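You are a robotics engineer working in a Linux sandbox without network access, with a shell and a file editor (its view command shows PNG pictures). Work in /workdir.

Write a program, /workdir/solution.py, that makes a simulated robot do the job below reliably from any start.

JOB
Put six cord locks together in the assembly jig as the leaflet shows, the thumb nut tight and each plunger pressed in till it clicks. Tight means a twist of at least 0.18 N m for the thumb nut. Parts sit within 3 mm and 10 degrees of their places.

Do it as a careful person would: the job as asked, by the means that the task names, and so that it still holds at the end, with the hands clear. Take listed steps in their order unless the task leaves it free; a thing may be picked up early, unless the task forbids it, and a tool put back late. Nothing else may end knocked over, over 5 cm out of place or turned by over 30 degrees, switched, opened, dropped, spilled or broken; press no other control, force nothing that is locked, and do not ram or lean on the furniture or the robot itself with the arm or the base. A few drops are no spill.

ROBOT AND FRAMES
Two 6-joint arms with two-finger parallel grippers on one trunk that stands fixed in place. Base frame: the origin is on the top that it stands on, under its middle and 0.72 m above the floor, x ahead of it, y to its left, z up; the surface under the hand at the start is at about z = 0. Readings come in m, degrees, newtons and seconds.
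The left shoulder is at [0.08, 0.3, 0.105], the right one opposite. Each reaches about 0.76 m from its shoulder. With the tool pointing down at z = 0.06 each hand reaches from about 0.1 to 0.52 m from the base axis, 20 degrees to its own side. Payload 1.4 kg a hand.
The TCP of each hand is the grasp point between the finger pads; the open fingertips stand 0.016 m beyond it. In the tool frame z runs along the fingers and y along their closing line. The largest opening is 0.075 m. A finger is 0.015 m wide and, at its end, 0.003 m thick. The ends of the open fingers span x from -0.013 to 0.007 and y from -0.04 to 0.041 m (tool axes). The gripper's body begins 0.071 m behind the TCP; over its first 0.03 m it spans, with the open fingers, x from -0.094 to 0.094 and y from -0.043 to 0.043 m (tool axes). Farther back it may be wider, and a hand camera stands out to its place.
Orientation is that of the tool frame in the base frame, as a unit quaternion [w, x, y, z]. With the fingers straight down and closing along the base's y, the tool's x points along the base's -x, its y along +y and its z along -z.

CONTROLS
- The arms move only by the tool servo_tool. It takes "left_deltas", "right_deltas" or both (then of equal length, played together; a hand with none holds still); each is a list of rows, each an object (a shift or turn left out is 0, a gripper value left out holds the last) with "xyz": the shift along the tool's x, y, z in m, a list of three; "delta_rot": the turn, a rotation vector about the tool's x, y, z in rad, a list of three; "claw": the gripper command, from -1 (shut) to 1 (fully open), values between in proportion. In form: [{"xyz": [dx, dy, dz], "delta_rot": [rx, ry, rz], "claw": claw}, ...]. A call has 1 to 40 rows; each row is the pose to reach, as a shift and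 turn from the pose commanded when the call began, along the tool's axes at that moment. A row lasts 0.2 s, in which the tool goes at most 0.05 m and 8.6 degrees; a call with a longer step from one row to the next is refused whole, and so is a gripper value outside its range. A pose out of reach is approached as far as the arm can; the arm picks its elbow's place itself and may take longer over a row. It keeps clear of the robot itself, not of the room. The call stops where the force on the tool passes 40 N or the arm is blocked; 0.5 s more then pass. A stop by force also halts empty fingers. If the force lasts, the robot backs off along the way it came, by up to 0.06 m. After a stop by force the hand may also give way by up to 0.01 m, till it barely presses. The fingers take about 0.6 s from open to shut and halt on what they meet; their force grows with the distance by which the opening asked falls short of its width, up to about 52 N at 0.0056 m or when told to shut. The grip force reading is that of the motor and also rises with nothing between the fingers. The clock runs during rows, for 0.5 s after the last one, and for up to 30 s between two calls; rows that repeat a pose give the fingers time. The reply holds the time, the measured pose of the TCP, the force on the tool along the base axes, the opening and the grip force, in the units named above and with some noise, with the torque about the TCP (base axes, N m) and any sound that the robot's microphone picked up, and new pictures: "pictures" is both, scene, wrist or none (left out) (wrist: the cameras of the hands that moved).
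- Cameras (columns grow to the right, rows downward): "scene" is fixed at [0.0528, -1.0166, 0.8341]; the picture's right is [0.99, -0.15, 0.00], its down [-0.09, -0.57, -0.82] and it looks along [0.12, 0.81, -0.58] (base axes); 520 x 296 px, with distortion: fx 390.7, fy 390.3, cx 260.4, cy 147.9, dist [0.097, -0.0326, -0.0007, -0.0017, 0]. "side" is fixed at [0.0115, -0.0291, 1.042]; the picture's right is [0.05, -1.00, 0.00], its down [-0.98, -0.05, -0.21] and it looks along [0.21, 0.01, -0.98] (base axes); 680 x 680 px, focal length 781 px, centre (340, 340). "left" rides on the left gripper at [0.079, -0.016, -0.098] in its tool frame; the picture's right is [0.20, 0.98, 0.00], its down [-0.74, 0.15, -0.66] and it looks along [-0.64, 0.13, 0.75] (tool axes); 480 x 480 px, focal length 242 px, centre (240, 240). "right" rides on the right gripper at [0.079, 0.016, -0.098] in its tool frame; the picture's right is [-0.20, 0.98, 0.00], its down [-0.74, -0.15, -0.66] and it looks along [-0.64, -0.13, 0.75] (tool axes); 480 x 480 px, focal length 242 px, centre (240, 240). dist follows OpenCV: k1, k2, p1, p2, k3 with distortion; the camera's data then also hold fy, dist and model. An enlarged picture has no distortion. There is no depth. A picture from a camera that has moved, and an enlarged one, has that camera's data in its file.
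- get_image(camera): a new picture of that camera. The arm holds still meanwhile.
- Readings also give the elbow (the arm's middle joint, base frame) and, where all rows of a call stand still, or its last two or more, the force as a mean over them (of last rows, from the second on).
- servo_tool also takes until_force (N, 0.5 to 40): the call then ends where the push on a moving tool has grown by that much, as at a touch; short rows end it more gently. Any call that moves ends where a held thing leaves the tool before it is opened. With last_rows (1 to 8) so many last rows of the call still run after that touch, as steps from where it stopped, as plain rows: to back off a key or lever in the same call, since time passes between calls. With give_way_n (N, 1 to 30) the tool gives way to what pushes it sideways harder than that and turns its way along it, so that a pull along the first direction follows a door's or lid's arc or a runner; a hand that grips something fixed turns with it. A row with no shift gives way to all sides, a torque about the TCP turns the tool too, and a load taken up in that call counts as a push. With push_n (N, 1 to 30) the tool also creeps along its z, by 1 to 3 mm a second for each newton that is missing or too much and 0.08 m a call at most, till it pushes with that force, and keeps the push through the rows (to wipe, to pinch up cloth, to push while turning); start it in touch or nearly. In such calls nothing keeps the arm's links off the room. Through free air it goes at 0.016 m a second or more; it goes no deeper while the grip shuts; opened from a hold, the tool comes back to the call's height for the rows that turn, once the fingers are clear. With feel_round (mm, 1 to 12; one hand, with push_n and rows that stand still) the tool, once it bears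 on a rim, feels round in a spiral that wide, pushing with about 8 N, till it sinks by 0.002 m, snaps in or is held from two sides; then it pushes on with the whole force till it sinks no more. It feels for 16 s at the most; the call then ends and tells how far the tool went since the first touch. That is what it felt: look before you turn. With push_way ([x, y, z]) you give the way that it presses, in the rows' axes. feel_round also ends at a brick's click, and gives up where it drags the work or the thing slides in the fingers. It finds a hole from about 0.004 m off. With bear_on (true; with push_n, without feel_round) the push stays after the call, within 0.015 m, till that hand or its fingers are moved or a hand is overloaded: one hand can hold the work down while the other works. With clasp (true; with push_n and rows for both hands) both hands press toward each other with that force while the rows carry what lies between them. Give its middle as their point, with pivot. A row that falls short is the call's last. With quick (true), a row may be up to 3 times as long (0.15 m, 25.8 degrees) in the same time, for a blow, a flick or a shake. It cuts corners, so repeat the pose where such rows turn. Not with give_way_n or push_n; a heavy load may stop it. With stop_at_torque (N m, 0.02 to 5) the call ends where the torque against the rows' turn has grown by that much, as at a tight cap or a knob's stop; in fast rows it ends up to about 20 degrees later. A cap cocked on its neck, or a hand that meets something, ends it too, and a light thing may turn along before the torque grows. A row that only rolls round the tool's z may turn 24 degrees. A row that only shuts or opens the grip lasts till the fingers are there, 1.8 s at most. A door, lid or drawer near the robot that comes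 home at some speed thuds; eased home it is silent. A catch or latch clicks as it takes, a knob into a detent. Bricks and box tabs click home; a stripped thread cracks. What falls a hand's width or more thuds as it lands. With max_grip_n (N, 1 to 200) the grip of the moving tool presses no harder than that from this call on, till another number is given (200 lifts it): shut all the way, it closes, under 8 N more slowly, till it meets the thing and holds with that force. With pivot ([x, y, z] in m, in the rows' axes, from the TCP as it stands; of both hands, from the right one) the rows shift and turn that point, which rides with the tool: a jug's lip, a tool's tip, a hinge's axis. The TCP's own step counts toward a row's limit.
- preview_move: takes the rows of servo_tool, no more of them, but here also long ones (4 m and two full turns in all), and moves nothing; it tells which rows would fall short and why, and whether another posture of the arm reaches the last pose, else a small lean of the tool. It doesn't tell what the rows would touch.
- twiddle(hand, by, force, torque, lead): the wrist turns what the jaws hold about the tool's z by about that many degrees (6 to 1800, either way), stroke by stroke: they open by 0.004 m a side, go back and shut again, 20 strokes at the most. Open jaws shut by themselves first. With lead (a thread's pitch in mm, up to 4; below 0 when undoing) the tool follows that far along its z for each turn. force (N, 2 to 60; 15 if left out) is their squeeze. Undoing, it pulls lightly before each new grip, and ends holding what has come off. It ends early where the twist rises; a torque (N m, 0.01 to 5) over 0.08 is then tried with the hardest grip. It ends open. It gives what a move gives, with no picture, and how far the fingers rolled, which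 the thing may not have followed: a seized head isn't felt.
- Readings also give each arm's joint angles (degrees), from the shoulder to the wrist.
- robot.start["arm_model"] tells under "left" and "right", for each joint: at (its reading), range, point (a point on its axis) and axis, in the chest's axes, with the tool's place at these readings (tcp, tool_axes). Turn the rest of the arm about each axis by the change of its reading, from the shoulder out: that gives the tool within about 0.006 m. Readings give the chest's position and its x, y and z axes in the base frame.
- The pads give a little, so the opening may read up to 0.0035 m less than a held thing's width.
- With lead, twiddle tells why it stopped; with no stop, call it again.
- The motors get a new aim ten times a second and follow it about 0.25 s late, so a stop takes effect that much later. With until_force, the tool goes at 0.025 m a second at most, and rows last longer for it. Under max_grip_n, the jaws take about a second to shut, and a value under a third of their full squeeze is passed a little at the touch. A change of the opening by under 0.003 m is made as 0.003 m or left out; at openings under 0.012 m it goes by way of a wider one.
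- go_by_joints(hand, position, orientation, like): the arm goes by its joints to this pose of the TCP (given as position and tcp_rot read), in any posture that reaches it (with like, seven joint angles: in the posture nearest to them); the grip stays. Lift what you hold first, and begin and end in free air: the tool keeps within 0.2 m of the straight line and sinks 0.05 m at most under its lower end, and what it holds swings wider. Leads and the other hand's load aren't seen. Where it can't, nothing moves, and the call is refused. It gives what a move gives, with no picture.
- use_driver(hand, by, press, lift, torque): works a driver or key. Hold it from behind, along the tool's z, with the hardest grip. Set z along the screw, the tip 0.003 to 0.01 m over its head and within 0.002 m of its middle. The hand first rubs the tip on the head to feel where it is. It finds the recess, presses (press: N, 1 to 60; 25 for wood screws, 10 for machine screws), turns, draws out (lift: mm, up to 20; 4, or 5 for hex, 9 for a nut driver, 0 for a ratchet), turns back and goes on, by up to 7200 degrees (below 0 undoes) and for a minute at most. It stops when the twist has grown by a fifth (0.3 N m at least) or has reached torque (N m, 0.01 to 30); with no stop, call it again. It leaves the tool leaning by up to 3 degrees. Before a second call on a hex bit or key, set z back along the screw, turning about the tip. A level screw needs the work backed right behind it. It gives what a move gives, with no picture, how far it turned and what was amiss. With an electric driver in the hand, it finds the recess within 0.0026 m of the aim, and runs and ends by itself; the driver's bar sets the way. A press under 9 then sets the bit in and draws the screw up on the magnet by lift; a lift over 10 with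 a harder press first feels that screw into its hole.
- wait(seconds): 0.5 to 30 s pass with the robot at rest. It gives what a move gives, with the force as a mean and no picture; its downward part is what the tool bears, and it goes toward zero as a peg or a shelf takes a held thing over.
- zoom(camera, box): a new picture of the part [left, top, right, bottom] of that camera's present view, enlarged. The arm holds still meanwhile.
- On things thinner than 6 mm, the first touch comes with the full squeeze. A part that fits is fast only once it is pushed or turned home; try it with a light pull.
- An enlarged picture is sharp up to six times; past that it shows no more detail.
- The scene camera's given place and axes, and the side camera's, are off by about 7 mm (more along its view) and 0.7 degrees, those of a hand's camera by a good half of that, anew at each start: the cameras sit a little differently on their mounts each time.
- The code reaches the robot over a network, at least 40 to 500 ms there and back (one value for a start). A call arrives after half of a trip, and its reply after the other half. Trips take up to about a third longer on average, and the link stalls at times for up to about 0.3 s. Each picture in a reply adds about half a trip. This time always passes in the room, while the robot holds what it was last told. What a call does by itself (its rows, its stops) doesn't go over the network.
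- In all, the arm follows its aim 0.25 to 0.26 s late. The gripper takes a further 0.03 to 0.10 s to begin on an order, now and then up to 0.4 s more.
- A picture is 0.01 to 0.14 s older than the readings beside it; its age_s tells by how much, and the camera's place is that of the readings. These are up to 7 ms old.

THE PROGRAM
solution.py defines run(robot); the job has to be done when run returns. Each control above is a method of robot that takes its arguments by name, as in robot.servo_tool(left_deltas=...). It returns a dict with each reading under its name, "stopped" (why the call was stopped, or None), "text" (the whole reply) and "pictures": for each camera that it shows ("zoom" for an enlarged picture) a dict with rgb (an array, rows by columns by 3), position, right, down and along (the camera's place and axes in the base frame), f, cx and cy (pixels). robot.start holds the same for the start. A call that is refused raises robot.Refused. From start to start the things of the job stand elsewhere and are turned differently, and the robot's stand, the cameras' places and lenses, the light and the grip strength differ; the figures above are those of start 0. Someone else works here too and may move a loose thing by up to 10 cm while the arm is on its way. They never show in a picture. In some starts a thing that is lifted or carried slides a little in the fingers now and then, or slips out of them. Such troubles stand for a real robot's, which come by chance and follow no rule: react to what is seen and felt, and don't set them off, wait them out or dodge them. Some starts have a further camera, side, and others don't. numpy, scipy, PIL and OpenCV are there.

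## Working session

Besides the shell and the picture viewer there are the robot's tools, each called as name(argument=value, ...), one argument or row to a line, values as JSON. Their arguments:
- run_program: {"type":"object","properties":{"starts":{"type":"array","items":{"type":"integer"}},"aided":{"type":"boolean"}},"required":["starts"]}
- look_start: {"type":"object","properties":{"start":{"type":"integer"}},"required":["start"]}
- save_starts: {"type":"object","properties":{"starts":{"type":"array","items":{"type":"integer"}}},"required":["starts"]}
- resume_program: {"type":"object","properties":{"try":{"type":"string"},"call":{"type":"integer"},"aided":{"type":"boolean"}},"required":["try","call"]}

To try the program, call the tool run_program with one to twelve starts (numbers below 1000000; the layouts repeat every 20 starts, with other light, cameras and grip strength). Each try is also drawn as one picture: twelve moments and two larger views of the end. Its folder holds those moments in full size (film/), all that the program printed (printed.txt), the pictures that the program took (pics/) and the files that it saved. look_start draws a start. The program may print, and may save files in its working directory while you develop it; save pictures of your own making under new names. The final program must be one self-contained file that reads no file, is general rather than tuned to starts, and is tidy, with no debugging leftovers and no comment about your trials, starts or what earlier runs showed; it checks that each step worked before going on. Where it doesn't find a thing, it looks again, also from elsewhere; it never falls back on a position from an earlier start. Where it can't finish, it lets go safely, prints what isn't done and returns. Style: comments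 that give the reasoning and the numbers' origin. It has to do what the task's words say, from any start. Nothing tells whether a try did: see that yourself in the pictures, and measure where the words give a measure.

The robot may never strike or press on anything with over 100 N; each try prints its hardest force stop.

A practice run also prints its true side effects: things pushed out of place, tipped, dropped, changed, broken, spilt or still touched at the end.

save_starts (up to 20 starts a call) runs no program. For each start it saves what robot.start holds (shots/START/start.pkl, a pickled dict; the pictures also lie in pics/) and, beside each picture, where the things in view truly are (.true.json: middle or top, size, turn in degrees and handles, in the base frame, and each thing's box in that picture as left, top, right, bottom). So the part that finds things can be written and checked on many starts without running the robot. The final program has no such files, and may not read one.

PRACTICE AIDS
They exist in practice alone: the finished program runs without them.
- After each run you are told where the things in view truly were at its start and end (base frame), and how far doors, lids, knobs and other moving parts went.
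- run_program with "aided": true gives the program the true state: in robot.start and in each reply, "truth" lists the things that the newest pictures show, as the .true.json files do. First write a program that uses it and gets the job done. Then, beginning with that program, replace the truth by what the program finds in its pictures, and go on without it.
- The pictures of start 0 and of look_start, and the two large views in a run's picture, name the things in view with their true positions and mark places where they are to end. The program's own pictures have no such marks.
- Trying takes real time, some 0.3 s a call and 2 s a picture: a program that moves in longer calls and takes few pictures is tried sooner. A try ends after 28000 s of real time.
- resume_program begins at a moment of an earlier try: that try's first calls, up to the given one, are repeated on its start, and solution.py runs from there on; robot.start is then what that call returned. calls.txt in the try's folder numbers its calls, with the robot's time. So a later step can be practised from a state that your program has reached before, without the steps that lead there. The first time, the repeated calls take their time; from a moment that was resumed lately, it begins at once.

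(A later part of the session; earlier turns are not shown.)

```bash
cd /workdir && ls && wc -l src/*.py && cat build.py && cat src/a_head.py src/b_geometry.py src/c_body.py src/d_arm.py
```

```text
build.py
dev
exp
mont.py
pics
runs
shots
solution.py
src
start0
v
   16 src/a_head.py
  122 src/b_geometry.py
   55 src/c_body.py
  119 src/d_arm.py
  109 src/e_view.py
  181 src/f_calib.py
   92 src/g_shapes.py
  143 src/i_scene.py
   70 src/j_plan.py
   82 src/k_bench.py
  989 total
"""build.py [experiment.py]: src/*.py -> dev/lib.py and solution.py; '-' builds the lib only."""
import glob,sys
text='\n\n'.join(open(f).read().rstrip('\n')+'\n' for f in sorted(glob.glob('/workdir/src/*.py')))
open('/workdir/dev/lib.py','w').write(text)
if sys.argv[1:]==[]: open('/workdir/solution.py','w').write(text)
elif sys.argv[1]!='-':
    open('/workdir/solution.py','w').write("import sys; sys.path[:0]=['/workdir/dev','/workdir']\nimport lib\nfrom lib import *\n"+open(sys.argv[1]).read())
"""Puts six ball cord locks together in the assembly jig, in the order of the leaflet:
balls, keeper bar, thumb nut, springs, plungers.

Lengths are in mm and angles in rad; metres appear only in calls to the robot. A pose is a
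4 x 4 matrix, and most functions take whole stacks of them. The bench top is z = 0.
"""
import itertools
import re

import cv2
import numpy as np
from scipy.ndimage import gaussian_filter1d
from scipy.spatial.transform import Rotation

DEG = np.pi / 180
X, Y, Z = np.eye(3)
# ---------------------------------------------------------------------------------------------
# Geometry
# ---------------------------------------------------------------------------------------------

def pose(rotation=np.eye(3), place=(0, 0, 0)):
    place = np.asarray(place, float)
    result = np.zeros(np.broadcast_shapes(rotation.shape[:-2], place.shape[:-1]) + (4, 4))
    result[..., :3, :3], result[..., :3, 3], result[..., 3, 3] = rotation, place, 1
    return result


def shift(place):
    return pose(place=place)


def turn(axis, angle, through=(0, 0, 0)):
    """A turn about a unit axis through a point (Rodrigues' formula)."""
    cross = np.cross(np.eye(3), axis)
    angle = np.asarray(angle, float)[..., None, None]
    rotation = np.eye(3) + np.sin(angle) * cross + (1 - np.cos(angle)) * (cross @ cross)
    return pose(rotation, through - rotation @ np.asarray(through, float))


def nudge(six):
    """The pose given by a rotation vector and a shift."""
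    return pose(Rotation.from_rotvec(six[..., :3]).as_matrix(), six[..., 3:])


def flat(x, y, yaw, z=0):
    return shift(np.stack(np.broadcast_arrays(x, y, z), -1)) @ turn(Z, yaw)


def inverse(poses):
    back = np.swapaxes(poses[..., :3, :3], -1, -2)
    return pose(back, -(back @ poses[..., :3, 3:])[..., 0])


def origin(poses):
    return poses[..., :3, 3]


def carry(poses, points):
    return np.atleast_2d(points) @ np.swapaxes(poses[..., :3, :3], -1, -2) + poses[..., None, :3, 3]


def rotation_vector(poses):
    return Rotation.from_matrix(poses[..., :3, :3]).as_rotvec()


def yaw_of(poses):
    return np.arctan2(poses[..., 1, 0], poses[..., 0, 0])


def tilt_of(poses):
    return np.arccos(np.clip(poses[..., 2, 2], -1, 1))


def length(vectors):
    return np.sqrt(np.einsum('...i,...i', vectors, vectors))


def unit(vectors):
    return vectors / np.maximum(length(vectors), 1e-12)[..., None]


def grid(*axes):
    """All combinations of the values, one flat array for each axis."""
    return [a.ravel() for a in np.meshgrid(*axes, indexing='ij')]


def between(first, last, count):
    """So many even steps of a straight move; the first pose is left out."""
    share = np.arange(1, count + 1)[:, None] / count
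    change = inverse(first) @ last
    return first @ nudge(share * np.r_[rotation_vector(change), origin(change)])


# The arm with all joints at zero, seen from its foot (from robot.start["arm_model"]): yaw, three
# pitch joints, the wrist's side swing and the roll. The limits lie 2 degrees inside the ranges.
SIDE = {'left': 1, 'right': -1}
JOINT_AXES = np.array([Z, Y, Y, Y, X, Z])
JOINT_POINTS = np.array([[0, 0, 0], [20, 0, 105], [20, 0, 369],
                         [265, 0, 429], [265, 0, 355], [265, 0, 355.]])
TOOL_DOWN = pose(np.diag([-1., 1, -1]))
TOOL_AT_ZERO = shift([221, 0, 188.75]) @ TOOL_DOWN
LOWEST = np.array([-148, -88, -88, -178, -88, -118]) * DEG
HIGHEST = np.array([148, 118, 85, -2, 88, 118]) * DEG


def link_poses(joints):
    """How each of the six links has moved from its place at zero."""
    turns = [turn(axis, joints[..., k], JOINT_POINTS[k]) for k, axis in enumerate(JOINT_AXES)]
    return list(itertools.accumulate(turns, np.matmul))


def forward(joints):
    return link_poses(joints)[-1] @ TOOL_AT_ZERO


def backward(tools):
    """Joint angles (elbow up) for tool poses seen from the arm's foot; NaN where out of reach."""
    wrist = carry(tools @ inverse(TOOL_AT_ZERO), JOINT_POINTS[4])[..., 0, :]
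    yaw = np.arctan2(wrist[..., 1], wrist[..., 0])
    rest = turn(Z, -yaw) @ tools @ TOOL_DOWN
    pitch = np.arctan2(rest[..., 0, 2], rest[..., 2, 2])
    swing = -np.arcsin(np.clip(rest[..., 1, 2], -1, 1))
    roll = np.arctan2(rest[..., 1, 0], rest[..., 1, 1])
    upper, fore, drop = np.diff(JOINT_POINTS[1:5], axis=0)
    out = length(wrist[..., :2]) - JOINT_POINTS[1, 0] - drop[2] * np.sin(pitch)
    up = wrist[..., 2] - JOINT_POINTS[1, 2] - drop[2] * np.cos(pitch)
    a, b = length(upper), length(fore)
    cosine = (out ** 2 + up ** 2 - a * a - b * b) / (2 * a * b)
    bend = np.arccos(np.where(abs(cosine) <= 1, cosine, np.nan))
    shoulder = np.arctan2(out, up) - np.arctan2(b * np.sin(bend), a + b * np.cos(bend))
    elbow = bend - np.arctan2(fore[0], fore[2])
    return np.stack([yaw, shoulder, elbow, pitch - shoulder - elbow, swing, roll], -1)


def joint_room(joints):
    """How far the nearest joint is from its limit, or the elbow from straight (at -76 degrees)."""
    room = np.minimum(joints - LOWEST, HIGHEST - joints).min(-1)
    return np.nan_to_num(np.minimum(room, (joints[..., 2] + 76 * DEG) / 5), nan=-1)
# ---------------------------------------------------------------------------------------------
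# The robot's shape, as balls (x, y, z, radius) that were laid over enlarged pictures of it
# ---------------------------------------------------------------------------------------------

TIP = 16            # the fingertips stand this far beyond the TCP
TIP_HALF = 6.5      # half the width of a finger's end
WIDEST = 75


def beads(first, last, radius):
    """A row of overlapping balls."""
    count = int(length(np.subtract(last, first)) / max(1.3 * radius, 2.5)) + 2
    return np.c_[np.linspace(first, last, count), np.full(count, radius)]


def moved(poses, balls):
    centres = carry(poses, balls[:, :3])
    return np.concatenate([centres, np.broadcast_to(balls[:, 3:], centres.shape[:-1] + (1,))], -1)


def separation(some, others):
    """The narrowest gap between two sets of balls."""
    apart = length(some[..., :, None, :3] - others[..., None, :, :3])
    return (apart - some[..., :, None, 3] - others[..., None, :, 3]).min((-1, -2))


def finger_shape():
    """A wedge: straight on the camera's side, slanting at 43 degrees to a heel on the other."""
    rows = []
    for back in (1.4, 3.5, 6, 9, 12, 16, 20, 25, 31, 38, 47, 56, 66):
        radius = np.interp(back, [0, 23, 66], [1.4, 3.3, 13])
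        heel = -TIP_HALF - back * np.tan(43 * DEG) + 1.37 * radius
        rows.append(beads([TIP_HALF - radius, radius, TIP - back], [heel, radius, TIP - back],
                          radius))
    return np.vstack(rows + [beads([-95, 6, -54], [-95, 18, -54], 6)])


FINGER = finger_shape()
UPPER_ARM = np.vstack([beads([0, 0, 0], [0, 0, 45], 48), beads([20, 0, 105], [20, 0, 369], 42)])
FOREARM = beads([45, 0, 415], [265, 0, 429], 40)
WRIST = beads([265, 0, 355], [312, 0, 355], 40)


def fingers(gap):
    one = FINGER + [0, gap / 2, 0, 0]
    return np.vstack([one, one * [1, -1, 1, 1]])


def palm():
    slides = [beads([x, -32, -70], [x, 32, -70], 21) for x in (-80, -56, -32, -8)]
    return np.vstack(slides + [beads([-44, 0, -105], [-44, 0, -166], 35)])


def camera_stalk(side):
    return np.vstack([beads([-10, 0, -115], [70, -15 * side, -112], 9), [88, -17 * side, -108, 21]])
# ---------------------------------------------------------------------------------------------
# One arm: where it truly is, how it moves, what its camera sees
# ---------------------------------------------------------------------------------------------

class Trouble(Exception):
    """A step did not work; the caller looks again and has another go."""


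# What separates the true arm from its readings, as expected values and spreads. In order: the
# foot's tilt and shift, the joints' zeros, their sag per N m of the arm's own weight, the fingers'
# shift from the wrist, and the camera's tilt and shift on its mount.
FOOT, ZEROS, SAG, HAND, MOUNT = slice(0, 6), slice(6, 12), slice(12, 18), slice(18, 21), slice(21, 27)
USUAL_ERRORS = np.r_[np.zeros(12), np.array([0, .045, .04, .5, 1.2, 0]) * DEG, np.zeros(9)]
ERROR_SPREAD = np.r_[[DEG] * 3, [3] * 3, np.array([.5, .5, .5, 2, 2, 2]) * DEG,
                     np.array([.01, .025, .04, .25, .6, .01]) * DEG, [1.5] * 3, [DEG] * 3, 4, 4, 8]
YAW_PLAY = .14 * DEG    # the first joint's backlash either way, which no reading shows
# Rough masses (kg) and their places for links 2 to 6; the sag figures take up their scale.
LINK_MASSES = [(1.47, [20, 0, 237]), (.98, [140, 0, 420]), (.47, [300, 0, 375]),
               (.4, [265, 0, 350]), (.6, [265, 0, 270])]
PARKED = np.array([8, -20, 15, -15, 0, 0]) * DEG
FOCAL, PICTURE = 242.1, 480


def weight_torques(joints):
    links = link_poses(joints)
    torques, load, moment = np.zeros_like(joints), 0, 0
    for k in range(5, 0, -1):
        mass, place = LINK_MASSES[k - 1]
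        load, moment = load + mass, moment + mass * carry(links[k], place)[..., 0, :]
        lever = moment - load * carry(links[k], JOINT_POINTS[k])[..., 0, :]
        axis = links[k][..., :3, :3] @ JOINT_AXES[k]
        torques[..., k] = 9.81e-3 * (axis[..., 1] * lever[..., 0] - axis[..., 0] * lever[..., 1])
    return torques


class Arm:
    def __init__(self, robot, hand):
        self.robot, self.hand, self.side = robot, hand, SIDE[hand]
        s = self.side
        self.mirror = np.array([s, 1, 1, 1, s, s])
        self.foot = shift([60, 300 * s, 0])
        axes = [[.2029 * s, -.7386, -.6429], [.9792, .153 * s, .1332 * s], [0, -.6566, .7543]]
        self.given_mount = pose(Rotation.from_matrix(axes).as_matrix(), [78.5, -16.2 * s, -98.5])
        self.errors = USUAL_ERRORS.copy()
        self.note(robot.start)
        self.aim = self.read    # where the last command would bring a free hand, as read

    # -- true poses from readings, and back --

    def tool_at(self, joints, errors=None):
        errors = self.errors if errors is None else errors
        true = joints + errors[ZEROS] + errors[SAG] * weight_torques(joints)
        return self.foot @ nudge(errors[FOOT]) @ forward(true) @ shift(errors[HAND])

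    def joints_for(self, tools):
        foot, hand = self.foot @ nudge(self.errors[FOOT]), shift(self.errors[HAND])
        true = backward(inverse(foot) @ tools @ inverse(hand)) - self.errors[ZEROS]
        return true - self.errors[SAG] * weight_torques(true)

    def mount(self, errors=None):
        return self.given_mount @ nudge((self.errors if errors is None else errors)[MOUNT])

    @property
    def tool(self):
        return self.tool_at(self.joints)

    def note(self, reply):
        self.reply = reply
        w, x, y, z = reply[self.hand + '_tcp_rot']
        self.read = pose(Rotation.from_quat([x, y, z, w]).as_matrix(),
                         np.array(reply[self.hand + '_position']) * 1000)
        self.joints = backward(inverse(self.foot) @ self.read)
        self.gap = reply[self.hand + '_finger_gap'] * 1000

    # -- moving --

    def send(self, path, gap=None, **options):
        """Plays rows of joint angles. The aim follows the command, touching or not."""
        aims = self.foot @ forward(path)
        steps = inverse(self.aim) @ aims
        steps[:, :3, 3] = origin(steps).round(1)    # as the robot rounds them
        rows = [{'xyz': (origin(step) / 1000).tolist(), 'delta_rot': spin.tolist()}
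                for step, spin in zip(steps, rotation_vector(steps))]
        if gap is not None:
            rows[0]['claw'] = 2 * gap / WIDEST - 1
        self.note(self.robot.servo_tool(**{self.hand + '_deltas': rows}, **options))
        self.aim = self.read if self.reply['stopped'] else self.aim @ steps[-1]

    def follow(self, path, gap=None, **options):
        """Goes through free air. Calls are kept short, so that none turns by half a turn."""
        pieces = np.array_split(path, (len(path) + 19) // 20)
        for piece in pieces:
            self.send(piece, gap, **(options if piece is pieces[-1] else {}))
            missed = length(origin(self.aim) - origin(self.read))
            self.aim = self.read
            if self.reply['stopped'] or missed > 12:
                raise Trouble(f"the {self.hand} arm didn't arrive: {self.reply['stopped']}")

    def view(self, box=None):
        """A new picture, or an enlarged part of one."""
        if box is None:
            return View(self, self.robot.get_image(camera=self.hand)['pictures'][self.hand])
        return View(self, self.robot.zoom(camera=self.hand, box=box)['pictures']['zoom'])

    def close_up(self, point, across=0):
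        """An enlarged picture (six times at most) that shows so many mm around a point."""
        x, y, z = carry(inverse(self.tool @ self.mount()), point)[0]
        size = int(np.clip(across * FOCAL * length(np.array([x, y, z])) / z ** 2, PICTURE / 6, PICTURE))
        left, top = np.clip(FOCAL * np.array([x, y]) / z + (PICTURE - size) / 2, 0, PICTURE - size)
        return self.view(box=[int(left), int(top), int(left) + size, int(top) + size])


def joint_steps(first, last):
    """Rows from one posture to another, eased at both ends and within 50 mm and 8.6 degrees."""
    tools = forward(np.linspace(first, last, 13))
    shifted = length(np.diff(origin(tools), axis=0)).max() / 45
    turned = length(rotation_vector(inverse(tools[:-1]) @ tools[1:])).max() / (7.8 * DEG)
    speeds = np.r_[.2, .5, np.ones(int(12 * max(shifted, turned))), .5, .2, .05]
    return first + np.cumsum(speeds)[:, None] / speeds.sum() * (last - first)
```

```bash
cd /workdir && cat src/e_view.py src/f_calib.py
```

```text
# ---------------------------------------------------------------------------------------------
# Pictures
# ---------------------------------------------------------------------------------------------

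BENCH_TINT = np.array([-.24, -.13])     # log(red / green), log(blue / green) of the green mat


def smooth(image, sigma):
    return cv2.GaussianBlur(image.astype(np.float32), (0, 0), sigma)


def ramp(values, none, full):
    return np.clip((values - none) / (full - none), 0, 1)


def disc(radius):
    return cv2.getStructuringElement(cv2.MORPH_ELLIPSE, (2 * int(radius) + 1,) * 2)


def sample(image, pixels):
    """The image's values at any array of (column, row); zero outside it."""
    count = pixels.size // 2
    table = np.zeros((count // 512 + 1, 512, 2), np.float32)    # remap wants a small picture
    table.reshape(-1, 2)[:count] = np.clip(pixels.reshape(-1, 2), -9, 9000)
    values = cv2.remap(np.asarray(image, np.float32), table, None, cv2.INTER_LINEAR)
    return values.reshape((-1,) + image.shape[2:])[:count].reshape(pixels.shape[:-1] + image.shape[2:])


def steepest_rise(image, pixels, normals, reach):
    """Along each normal, within reach: how far off the image rises fastest, and how fast."""
    offsets = np.arange(-reach - 2.5, reach + 2.6, .5)
    profiles = sample(image, pixels[:, None] + normals[:, None] * offsets[:, None])
    slopes = 2 * gaussian_filter1d(profiles, 1.5, order=1, axis=1)[:, 4:-4]
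    best = slopes[:, 1:-1].argmax(1) + 1
    before, peak, after = (slopes[np.arange(len(best)), best + k] for k in (-1, 0, 1))
    summit = np.clip(.25 * (before - after) / np.minimum(before - 2 * peak + after, -1e-9), -.5, .5)
    return offsets[4 + best] + summit, peak * (peak >= np.maximum(before, after))


def solve(misfits, start, expected, spread, rounds=3):
    """Least squares with a prior. Misfits come in units of their noise; large ones count less."""
    steps = np.diag(spread) * 1e-3
    misfit = misfits(start)
    slopes = np.array([misfits(start + step) - misfit for step in steps]).T / 1e-3
    change = np.zeros(len(start))
    for _ in range(rounds):
        weighted = slopes.T / (1 + (misfit + slopes @ change) ** 2 / 4)
        change = -np.linalg.solve(weighted @ slopes + np.eye(len(start)),
                                  weighted @ misfit + (start - expected) / spread)
    return start + change * spread


class View:
    """A picture of a hand camera, with the posture in which it was taken."""

    def __init__(self, arm, picture):
        self.arm, self.gap = arm, arm.gap
        self.rgb = np.ascontiguousarray(picture['rgb'], np.uint8)
        self.focal, self.centre = picture['f'], np.array([picture['cx'], picture['cy']]) - .5
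        axes = Rotation.from_matrix(np.c_[picture['right'], picture['down'], picture['along']])
        given = pose(axes.as_matrix(), np.array(picture['position']) * 1000)
        self.joints = backward(inverse(arm.foot) @ given @ inverse(arm.given_mount))
        self.place()

    def place(self, yaw_play=0):
        self.tool = self.arm.tool_at(self.joints + np.r_[yaw_play, np.zeros(5)])
        self.camera = self.tool @ self.arm.mount()

    def pixels(self, points):
        seen = (points - origin(self.camera)) @ self.camera[:3, :3]
        return self.focal * seen[..., :2] / np.maximum(seen[..., 2:], 5) + self.centre

    def scale(self, points):
        """Pixels per mm at these points."""
        return self.focal / np.maximum((points - origin(self.camera)) @ self.camera[:3, 2], 5)

    def on_level(self, pixels, height):
        """Where the pixels' rays meet a level plane."""
        slopes = (pixels - self.centre) / self.focal
        rays = slopes @ self.camera[:3, :2].T + self.camera[:3, 2]
        return origin(self.camera) + rays * (height - self.camera[2, 3]) / rays[..., 2:]

    def normals(self, points, tangents):
        """In the picture: to the right of the way along an edge, outward for anticlockwise rims."""
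        along = unit(self.pixels(points + tangents * .1) - self.pixels(points))
        return np.stack([-along[..., 1], along[..., 0]], -1)

    def open_part(self, margin):
        """1 where the picture shows the room, 0 within so many mm of the camera's own hand."""
        mask = np.zeros(self.rgb.shape[:2], np.uint8)
        mask[3:-3, 3:-3] = 1
        balls = np.vstack([fingers(self.gap), palm() + [0, 0, 0, 2]])
        centres = carry(self.tool, balls[:, :3])
        sight = unit(centres - origin(self.camera))
        across = unit(np.cross(sight, self.camera[:3, 0]))
        angles = np.arange(12)[:, None, None] * 30 * DEG
        rims = np.cos(angles) * across + np.sin(angles) * np.cross(sight, across)
        for outline in self.pixels(centres + rims * (balls[:, 3:] + margin)).swapaxes(0, 1):
            cv2.fillConvexPoly(mask, outline.round().astype(np.int32), 0)
        return mask

    def tints(self, sigma=.7):
        """Redness, blueness and brightness, all as logarithms and relative to the bench mat."""
        logs = np.log(smooth(self.rgb, sigma) + np.float32([3.9, 5, 4.4]))   # black counts as mat
        tints = np.dstack([logs[..., ::2] - logs[..., 1:2], logs[..., 1]])
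        few = tints[::4, ::4].reshape(-1, 3)
        bench = few[(abs(few[:, :2] - BENCH_TINT) < .125).all(1) & (few[:, 2] > np.log(40))]
        usual = np.median(bench, 0) if len(bench) > 200 else np.r_[BENCH_TINT, np.log(100)]
        return cv2.split(tints - usual.astype(np.float32))
# ---------------------------------------------------------------------------------------------
# Calibration: the arms' errors and the places of the jig and the two trays, solved together
# ---------------------------------------------------------------------------------------------

# Width, length and height of what is fixed to the bench, measured in pictures from all sides.
FIXTURES = {'jig': (52, 280, 16), 'ball tray': (44, 224, 9), 'plunger tray': (76, 216, 8)}
# The middle of what a hand's camera sees of the last 1.2 mm of a finger (y: beyond its pad).
TIP_MARK = np.array([5.4, 1.4, 15.3])
# The part of the bench that is mapped: all that the arms can reach.
MAP_CORNER, MAP_SIZE = np.array([-30, -560]), np.array([660, 1120])


def map_points(cell, height):
    x, y = np.meshgrid(*(np.arange(0, size, cell, np.float32) for size in MAP_SIZE))
    return np.dstack([x + MAP_CORNER[0], y + MAP_CORNER[1], np.full_like(x, height)])


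def paleness(view):
    """Near 1 on the aluminium jig and the cream trays, which are redder than the mat and bright."""
    red, blue, light = view.tints(1)
    return ramp(red, .08, .18) * ramp(red, .6, .45) * ramp(light, -.45, -.2)


def greenness(view):
    """Near 1 on the mat, in light or shade."""
    red, blue, _ = view.tints()
    return ramp(np.hypot(red, blue), .16, .08)


def top_view(views, images, cell, height):
    """The mean of the images as seen from straight above; near views count more."""
    points = map_points(cell, height)
    total = weights = 1e-9
    for view, image in zip(views, images):
        pixels = view.pixels(points)
        weight = sample(view.open_part(3), pixels) * (250 / length(points - origin(view.camera))) ** 4
        total, weights = total + weight * sample(image, pixels), weights + weight
    return (total / (weights + .01)).astype(np.float32)


def best_rectangle(thing, ground, cell, width, long):
    """Where two top views best show a rectangle with ground on every side: (score, x, y, yaw)."""
    side = int(length(MAP_SIZE) / cell)
    across, along = (2 * round(size / cell / 2 - .5) + 1 for size in (width, long))
    found = []
    for yaw in np.arange(-90, 90, 1.5) * DEG:
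        frame = flat(*(MAP_SIZE / 2 / cell), yaw) @ shift([-side / 2, -side / 2, 0])
        inside, around = (cv2.warpAffine(plan, frame[:2, [0, 1, 3]], (side, side),
                                         flags=cv2.WARP_INVERSE_MAP | cv2.INTER_LINEAR)
                          for plan in (thing, ground))
        scores = cv2.blur(inside, (across, along)) ** 2
        for axis, size, strip in ((1, across, (3, along)), (0, along, (across, 3))):
            beside = .25 + .75 * cv2.blur(around, strip)
            scores *= np.sqrt(np.roll(beside, size // 2 + 2, axis) * np.roll(beside, -(size // 2) - 2, axis))
        _, score, _, at = cv2.minMaxLoc(scores)
        found.append((score, *(MAP_CORNER + cell * carry(frame, [*at, 0])[0, :2]), yaw))
    return max(found)


def top_rim(width, long, height, spacing=6):
    """Points round a block's top, with the way along the rim at each."""
    corners = np.array([[1, -1], [1, 1], [-1, 1], [-1, -1], [1, -1]]) * [width / 2, long / 2]
    points, tangents = [], []
    for first, last in zip(corners, corners[1:]):
        along = unit(last - first)
        count = max(int(length(last - first) / spacing), 14)
        points.append(np.c_[np.linspace(first + 4 * along, last - 4 * along, count), [height] * count])
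        tangents.append(np.tile(np.r_[along, 0], (count, 1)))
    return np.vstack(points), np.vstack(tangents)


def tip_mark(view, side):
    """The direction (camera frame) to a fingertip's mark, from a close-up over the bare mat."""
    green = cv2.GaussianBlur(view.rgb[..., 1], (0, 0), 1)
    ends = view.pixels(carry(view.tool, [[6, side * 39, TIP - 5], [6, side * 39, TIP]]))
    outward = unit(ends[1] - ends[0])
    window = green
    for _ in range(2):      # the second threshold is taken from right around the tip
        dark = green < cv2.threshold(window, 0, 1, cv2.THRESH_OTSU)[0]
        _, labels, stats, _ = cv2.connectedComponentsWithStats(dark.astype(np.uint8))
        finger = np.argwhere(labels == 1 + stats[1:, cv2.CC_STAT_AREA].argmax())[:, ::-1]
        mark = finger[finger @ outward > (finger @ outward).max() - 12].mean(0)
        window = cv2.getRectSubPix(green, (60, 60), tuple(mark - 15 * outward))
    return (mark - view.centre) / view.focal


class Calibration:
    def __init__(self, arms):
        self.arms, self.views, self.tips = arms, [], []
        self.places = None      # x, y and yaw of each fixture
        self.blooms = np.zeros(len(arms))   # how far bright things spread in each camera (pixels)

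    @property
    def fixtures(self):
        return dict(zip(FIXTURES, flat(*self.places.T)))

    def find_fixtures(self, pale):
        """Rough places from a top view; each rectangle that is found is wiped out of it."""
        plan, points, places = top_view(self.views, pale, 4, 10), map_points(4, 0), {}
        ground = top_view(self.views, map(greenness, self.views), 4, 5)
        while len(places) < len(FIXTURES):
            (score, *place), name = max((best_rectangle(plan, ground, 4, *size[:2]), name)
                                        for name, size in FIXTURES.items() if name not in places)
            if score < .15:
                raise Trouble(f"the {name} isn't to be seen")
            local = carry(inverse(flat(*place)), points)
            plan[(abs(local[..., :2]) < np.array(FIXTURES[name][:2]) / 2 + 6).all(-1)] = 0
            places[name] = place
        self.places = np.array([places[name] for name in FIXTURES])

    def match_rims(self, view, pale, reach):
        """Rows of: fixture, point on it (3), where its edge is seen (2), the edge's normal (2)."""
        rows, clear = [], view.open_part(1 + reach / 3)
        for k, (size, place) in enumerate(zip(FIXTURES.values(), self.fixtures.values())):
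            local, tangents = top_rim(*size)
            points = carry(place, local)
            pixels, normals = view.pixels(points), view.normals(points, tangents @ place[:3, :3].T)
            if reach > 4:
                offsets, rise = steepest_rise(-smooth(pale, reach / 8), pixels, normals, reach)
                good = rise > .8 / (reach + 8)
            else:
                offsets, rise = steepest_rise(-view.rgb[..., 0].astype('f'), pixels, normals, reach)
                # The foot of a side wall that shows only narrowly would blur into the rim.
                wall = ((view.pixels(points * [1, 1, 0]) - pixels) * normals).sum(1)
                good = (rise > 5) & ((wall < 0) | (wall > reach + 2))
            seen = pixels + offsets[:, None] * normals
            good &= (sample(clear, seen) == 1) & (sample(pale, seen - 3 * normals) > .5)
            good &= length(points - origin(view.camera)) < 450
            rows.append(np.c_[np.full(len(local), k), local, seen, normals][good])
        return np.vstack(rows)

    def adjust(self, matches, noise):
        """One step of the joint fit. Returns the edges' median misfit in pixels."""
        views, rows = self.views, np.vstack(matches)
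        owner = np.repeat(np.arange(len(views)), [len(m) for m in matches])
        hand = np.array([self.arms.index(view.arm) for view in views])
        joints = np.array([view.joints for view in views])
        cuts = np.cumsum([len(USUAL_ERRORS)] * 2 + [self.places.size, 2])

        def misfits(unknowns):
            *errors, places, blooms, plays = np.split(unknowns, cuts)
            cameras, marks = np.zeros((len(views), 4, 4)), []
            for k, arm in enumerate(self.arms):
                mount, own = arm.mount(errors[k]), hand == k
                cameras[own] = arm.tool_at((joints + np.outer(plays, np.eye(6)[0]))[own], errors[k]) @ mount
                for point, direction in (tip[1:] for tip in self.tips if tip[0] is arm):
                    x, y, z = carry(inverse(mount), point)[0]
                    marks += list((np.array([x, y]) / z - direction) * FOCAL)
            relative = inverse(cameras)[:, None] @ flat(*places.reshape(-1, 3).T)
            relative = relative[owner, rows[:, 0].astype(int)]
            seen = np.einsum('nij,nj->ni', relative[:, :3, :3], rows[:, 1:4]) + origin(relative)
            pixels = FOCAL * seen[:, :2] / seen[:, 2:] + (PICTURE - 1) / 2
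            edges = ((pixels - rows[:, 4:6]) * rows[:, 6:8]).sum(1) + blooms[hand[owner]]
            return np.r_[edges, np.tile(marks, 30)] / noise     # a close-up is worth many edges

        rest = np.r_[self.places.ravel(), self.blooms, np.zeros(len(views))]
        unknowns = solve(misfits, np.r_[self.arms[0].errors, self.arms[1].errors, rest],
                         np.r_[USUAL_ERRORS, USUAL_ERRORS, rest],
                         np.r_[ERROR_SPREAD, ERROR_SPREAD, [50, 50, .3] * len(FIXTURES), .3, .3,
                               np.full(len(views), YAW_PLAY)], rounds=5)
        self.arms[0].errors, self.arms[1].errors, places, self.blooms, plays = np.split(unknowns, cuts)
        self.places = places.reshape(-1, 3)
        for view, play in zip(views, plays):
            view.place(play)
        self.slack = plays / DEG
        self.last = misfits(unknowns) * noise
        return np.median(abs(misfits(unknowns))) * noise

    def fit(self):
        """Matches the fixtures' rims in all views, first loosely and then ever more tightly."""
        pale = [paleness(view) for view in self.views]
        reaches = (3, 2)
        if self.places is None:
            self.find_fixtures(pale)
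            reaches = (24, 16, 8, 4, 2, 2)
        for reach in reaches:
            matches = [self.match_rims(view, image, reach) for view, image in zip(self.views, pale)]
            misfit = self.adjust(matches, reach / 6)
        if misfit > .5:
            raise Trouble("the pictures don't agree on where the jig and the trays are")
        return misfit
```

```bash
cd /workdir && cat src/g_shapes.py src/i_scene.py
```

```text
# ---------------------------------------------------------------------------------------------
# The parts' shapes, measured in enlarged pictures, and how they are laid over a picture
# ---------------------------------------------------------------------------------------------

def loop(half_x, half_y, corner, z, count=40):
    """A rectangle with round corners, anticlockwise and evenly spaced."""
    angles = (np.arange(80) + .5) * 4.5 * DEG
    rays = np.c_[np.cos(angles), np.sin(angles)]
    ring = np.sign(rays) * [half_x - corner, half_y - corner] + corner * rays
    way = np.cumsum(length(ring - np.roll(ring, 1, 0)))
    stops = np.arange(count) * way[-1] / count
    return np.c_[tuple(np.interp(stops, way, c, period=way[-1]) for c in ring.T) + ([z] * count,)]


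def circle(radius, z, count=40):
    return loop(radius, radius, radius, z, count)


def turned_part(*profile):
    return np.vstack([circle(radius, z, 48) for radius, z in profile])


def cross_holes(radius, half_y, z):
    """The two mouths of a cord hole along y."""
    return [carry(shift([0, 0, z]) @ turn(X, way * 90 * DEG), circle(radius, half_y, 24))
            for way in (1, -1)]


class Shape:
    def __init__(self, name, hulls, mouths):
        self.name = name
        self.hulls = hulls          # convex pieces, as points
        self.mouths = mouths        # rims of dark holes, anticlockwise from outside
        self.points = np.vstack(hulls)
        self.middle = (self.points.min(0) + self.points.max(0)) / 2

    def outlines(self, view, place):
        """Each piece's silhouette: the corners on the part and in the picture."""
        result = []
        for points in self.hulls:
            pixels = view.pixels(carry(place, points)).astype(np.float32)
            corners = cv2.convexHull(pixels, returnPoints=False)[:, 0]
            result.append((points[corners], pixels[corners]))
        return result

    def edges(self, view, place):
        """Points on the part that show as edges, their normals, and which are on its outline."""
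        outlines, points, normals = self.outlines(view, place), [], []
        for corners, pixels in outlines:
            way = np.cumsum(length(pixels - np.roll(pixels, 1, 0)))
            stops = np.arange(0, way[-1], max(way[-1] / 100, 3))
            local = np.c_[tuple(np.interp(stops, way, c, period=way[-1]) for c in corners.T)]
            seen = view.pixels(carry(place, local))
            along = unit(np.roll(seen, -1, 0) - np.roll(seen, 1, 0))
            bare = [all(other is pixels or cv2.pointPolygonTest(other, tuple(p), True) < -2
                        for _, other in outlines) for p in seen]
            points.append(local[bare])
            normals.append(np.c_[along[:, 1], -along[:, 0]][bare])
        outer = sum(map(len, points))
        for rim in self.mouths:
            world = carry(place, rim)
            tangents = np.roll(world, -1, 0) - np.roll(world, 1, 0)
            facing = unit(np.cross(world[0] - world.mean(0), tangents[0]))
            if facing @ unit(origin(view.camera) - world[0]) > .45:
                points.append(rim)
                normals.append(view.normals(world, tangents))
        return np.vstack(points), np.vstack(normals), np.arange(sum(map(len, points))) < outer


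def ball_shape():
    """From the ball's middle: a 22 mm sphere with a flat foot, two flats and the socket's collar."""
    sphere = turned_part(*[(11 * np.cos(a), 11 * np.sin(a)) for a in np.linspace(-1.14, .87, 19)])
    sphere[:, 1] = np.clip(sphere[:, 1], -9, 9)
    return Shape('ball', [sphere, turned_part((7, 8.4), (7, COLLAR))],
                 [loop(5.25, 4.15, 2, COLLAR)] + cross_holes(3, 9, 1))


COLLAR = 10.5       # the socket's mouth above the ball's middle
STEM, PLUNGER_LENGTH = 13.6, 21.2
POCKETS = np.array([-105, -73, -41, 41, 73, 105])   # along the jig and the bar, from the stud
PINS = np.array([-128, 128])

BALL = ball_shape()
PLUNGER = Shape('plunger',      # from the end of its stem
                [np.vstack([loop(5.05, 3.85, 2.1, z, 60) for z in (0, STEM)]),
                 turned_part((6.3, STEM), (6.3, 19.7), (4.6, 20.7), (1, PLUNGER_LENGTH))], [])
SPRING = Shape('spring', [turned_part((3.5, -5), (3.5, 5))], [])
NUT = Shape('thumb nut',        # from the face of its hub
            [turned_part((8, 0), (8, 6)), turned_part((13, 6), (13, 15.3), (12.3, 16))],
            [circle(3.2, 16)])
BAR = Shape('keeper bar',       # from the middle of its top
            [np.vstack([loop(18, 138, .1, z, 312) for z in (0, -11)])], [])
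# ---------------------------------------------------------------------------------------------
# What stands where, and how much room an arm has
# ---------------------------------------------------------------------------------------------

MAST = np.vstack([beads([0, 0, 0], [0, 0, 40], 54), beads([0, 0, 100], [0, 0, 600], 24)])
TUBE_HEIGHT = 74        # the sample tubes are 66 mm high, and nothing else near them is higher
LEAFLET_LEAN = .35      # mm back for each mm up; the stands lean a little more than that


def solid(place, half_x, half_y, corner, top):
    """An upright block with round corners, as one row of numbers."""
    return np.r_[origin(place)[:2], yaw_of(place), half_x, half_y, corner, top]


def beside(solids, points):
    """The level distance from each point to each block; negative inside."""
    x, y, yaw, half_x, half_y, corner, _ = np.atleast_2d(solids).T
    dx, dy = points[..., :1] - x, points[..., 1:2] - y
    u = abs(dx * np.cos(yaw) + dy * np.sin(yaw)) - half_x + corner
    v = abs(dy * np.cos(yaw) - dx * np.sin(yaw)) - half_y + corner
    return np.hypot(np.maximum(u, 0), np.maximum(v, 0)) + np.minimum(np.maximum(u, v), 0) - corner


def solid_around(points):
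    (x, y), size, angle = cv2.minAreaRect(points[:, :2].astype(np.float32))
    half = np.array(size) / 2
    blocks = [solid(flat(x, y, angle * DEG), *half, share * half.min(), points[:, 2].max())
              for share in (1, .5, 0)]
    return next(block for block in blocks if beside(block, points).max() < .8)


def distance_field(occupied):
    """For each cell of 2 mm, how far it is outside the occupied cells (negative inside)."""
    out, within = (cv2.distanceTransform(m.astype(np.uint8), cv2.DIST_L2, 5) for m in (~occupied, occupied))
    return np.clip(2 * (out - within), -99, 99)


class Part:
    def __init__(self, shape, place):
        self.shape, self.place = shape, place
        self.fitted = False     # sits where the leaflet wants it
        self.failures = 0

    @property
    def middle(self):
        return carry(self.place, self.shape.middle)[0]

    @property
    def solids(self):
        return [solid_around(carry(self.place, hull)) for hull in self.shape.hulls]


class Scene:
    def __init__(self, fixtures):
        self.fixtures, self.parts = fixtures, []
        self.tubes = self.walls = None

    @property
    def jig(self):
        return self.fixtures['jig']

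    def solids(self, without=None):
        """The jig with its tabs, posts, pins and stud, the trays, the arms' plates, the parts."""
        rows = [solid(self.fixtures[name], width / 2, long / 2, 0, top)
                for name, (width, long, top) in FIXTURES.items()]
        on_jig = [(0, 10, 10, 10, 27), (0, 3, 3, 3, 46)]
        for end in (-1, 1):
            on_jig += [(128 * end, 6.5, 6.5, 6.5, 27), (128 * end, 3, 3, 3, 38),
                       (150 * end, 12, 10, 0, 5), (150 * end, 5, 5, 5, 8)]
            rows.append(solid(flat(60, 300 * end, 0), 35, 101, 0, 5))
        rows += [solid(self.jig @ shift(y * Y), *rest) for y, *rest in on_jig]
        return np.array(rows + [s for part in self.parts if part is not without for s in part.solids])

    def map_tall_things(self, views):
        """What hides the mat from every view, at the bench and 50 mm above it, is that high."""
        points = map_points(2, 0)
        unknown = (beside(self.solids(), points).min(-1) > 2) & (points[..., 0] > 60)
        feet, heads = ((unknown & (least_unlike_mat(views, points + z * Z) > .1)).astype(np.uint8)
                       for z in (2, 50))
        # Wide patches that run off the far side of the map are the leaflets' stands and the wall.
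        wide = cv2.morphologyEx(feet, cv2.MORPH_OPEN, np.ones((17, 17)))
        _, labels = cv2.connectedComponents(wide)
        walls = np.isin(labels, labels[:, -1][labels[:, -1] > 0])
        self.walls = distance_field(walls)
        heads &= cv2.dilate(feet & (self.walls > 4), disc(8)) & (self.walls > 4)
        self.tubes = distance_field(cv2.morphologyEx(heads, cv2.MORPH_OPEN, disc(6)) > 0)

    def off_tall_things(self, points):
        cells = (points[..., :2] - MAP_CORNER) / 2
        return sample(np.minimum(self.tubes, self.walls), np.clip(cells, 0, MAP_SIZE / 2 - 1))

    def room(self, balls, solids):
        """How far each set of balls stays off everything. Heights are surer than level places,
        and touching a top does no harm, so a gap above something counts threefold."""
        x, y, z, radius = np.moveaxis(balls, -1, 0)
        low = z - radius

        def off(field, x):
            cells = (np.stack([x, y], -1) - MAP_CORNER) / 2
            return sample(field, np.clip(cells, 0, MAP_SIZE / 2 - 1)) - radius - 4

        tubes = np.maximum(off(self.tubes, x), low - TUBE_HEIGHT)
        gaps = np.minimum(np.minimum(tubes, off(self.walls, x - LEAFLET_LEAN * z)),
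                          6 * (low - radius / 6))
        for block in solids:
            near = (low < block[6] + 5) & (np.hypot(x - block[0], y - block[1]) - radius
                                           < np.hypot(block[3], block[4]) + 15)
            if near.any():
                level, above = beside(block, balls[near])[:, 0], z[near] - block[6]
                gap = np.hypot(np.maximum(level, 0), np.maximum(above, 0)) - radius[near]
                gap += np.minimum(np.maximum(level, above), 0)
                gaps[near] = np.minimum(gaps[near], np.maximum(gap, 3 * (above - radius[near])))
        return np.minimum(gaps.min(-1), 15)


def least_unlike_mat(views, points):
    """For each point, the least that any view's colour there differs from the mat's; 1 if unseen."""
    least = np.ones(points.shape[:-1], np.float32)
    for view in views:
        near = length(points - origin(view.camera)) < 420
        red, blue, _ = view.tints()
        likeness = np.maximum(1 - np.hypot(red, blue), .1) * view.open_part(3)
        least[near] = np.minimum(least[near], 1 - sample(likeness, view.pixels(points[near])))
    return least


def arm_balls(arm, joints):
    """The palm, the camera's stalk, the wrist with the forearm, and the upper arm with its foot."""
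    links = [arm.foot @ link for link in link_poses(joints)]
    tool = links[5] @ TOOL_AT_ZERO
    return (moved(tool, np.vstack([palm(), [-20, 0, -20, 30]])), moved(tool, camera_stalk(arm.side)),
            np.concatenate([moved(links[3], WRIST), moved(links[2], FOREARM)], -2),
            np.concatenate([moved(links[0], UPPER_ARM[:2]), moved(links[1], UPPER_ARM[2:])], -2))


def body_room(arm, joints):
    """Room to the robot itself. preview_move shows that the robot keeps its palm up to 50 mm off
    its upper arm and 20 mm off the mast; the gaps are scaled so that 10 is always enough."""
    hand, camera, forearm, upper_arm = arm_balls(arm, joints)
    other = np.vstack(arm_balls(arm, PARKED * arm.mirror)) * [1, -1, 1, 1]
    moving = np.concatenate([hand[..., ::2, :], camera[..., -1:, :], forearm], -2)
    return np.min([(separation(hand, upper_arm) - 10) / 4, separation(camera, upper_arm) + 3,
                   separation(moving, MAST) / 2.5, separation(moving, other[::2]) - 25], 0)
```

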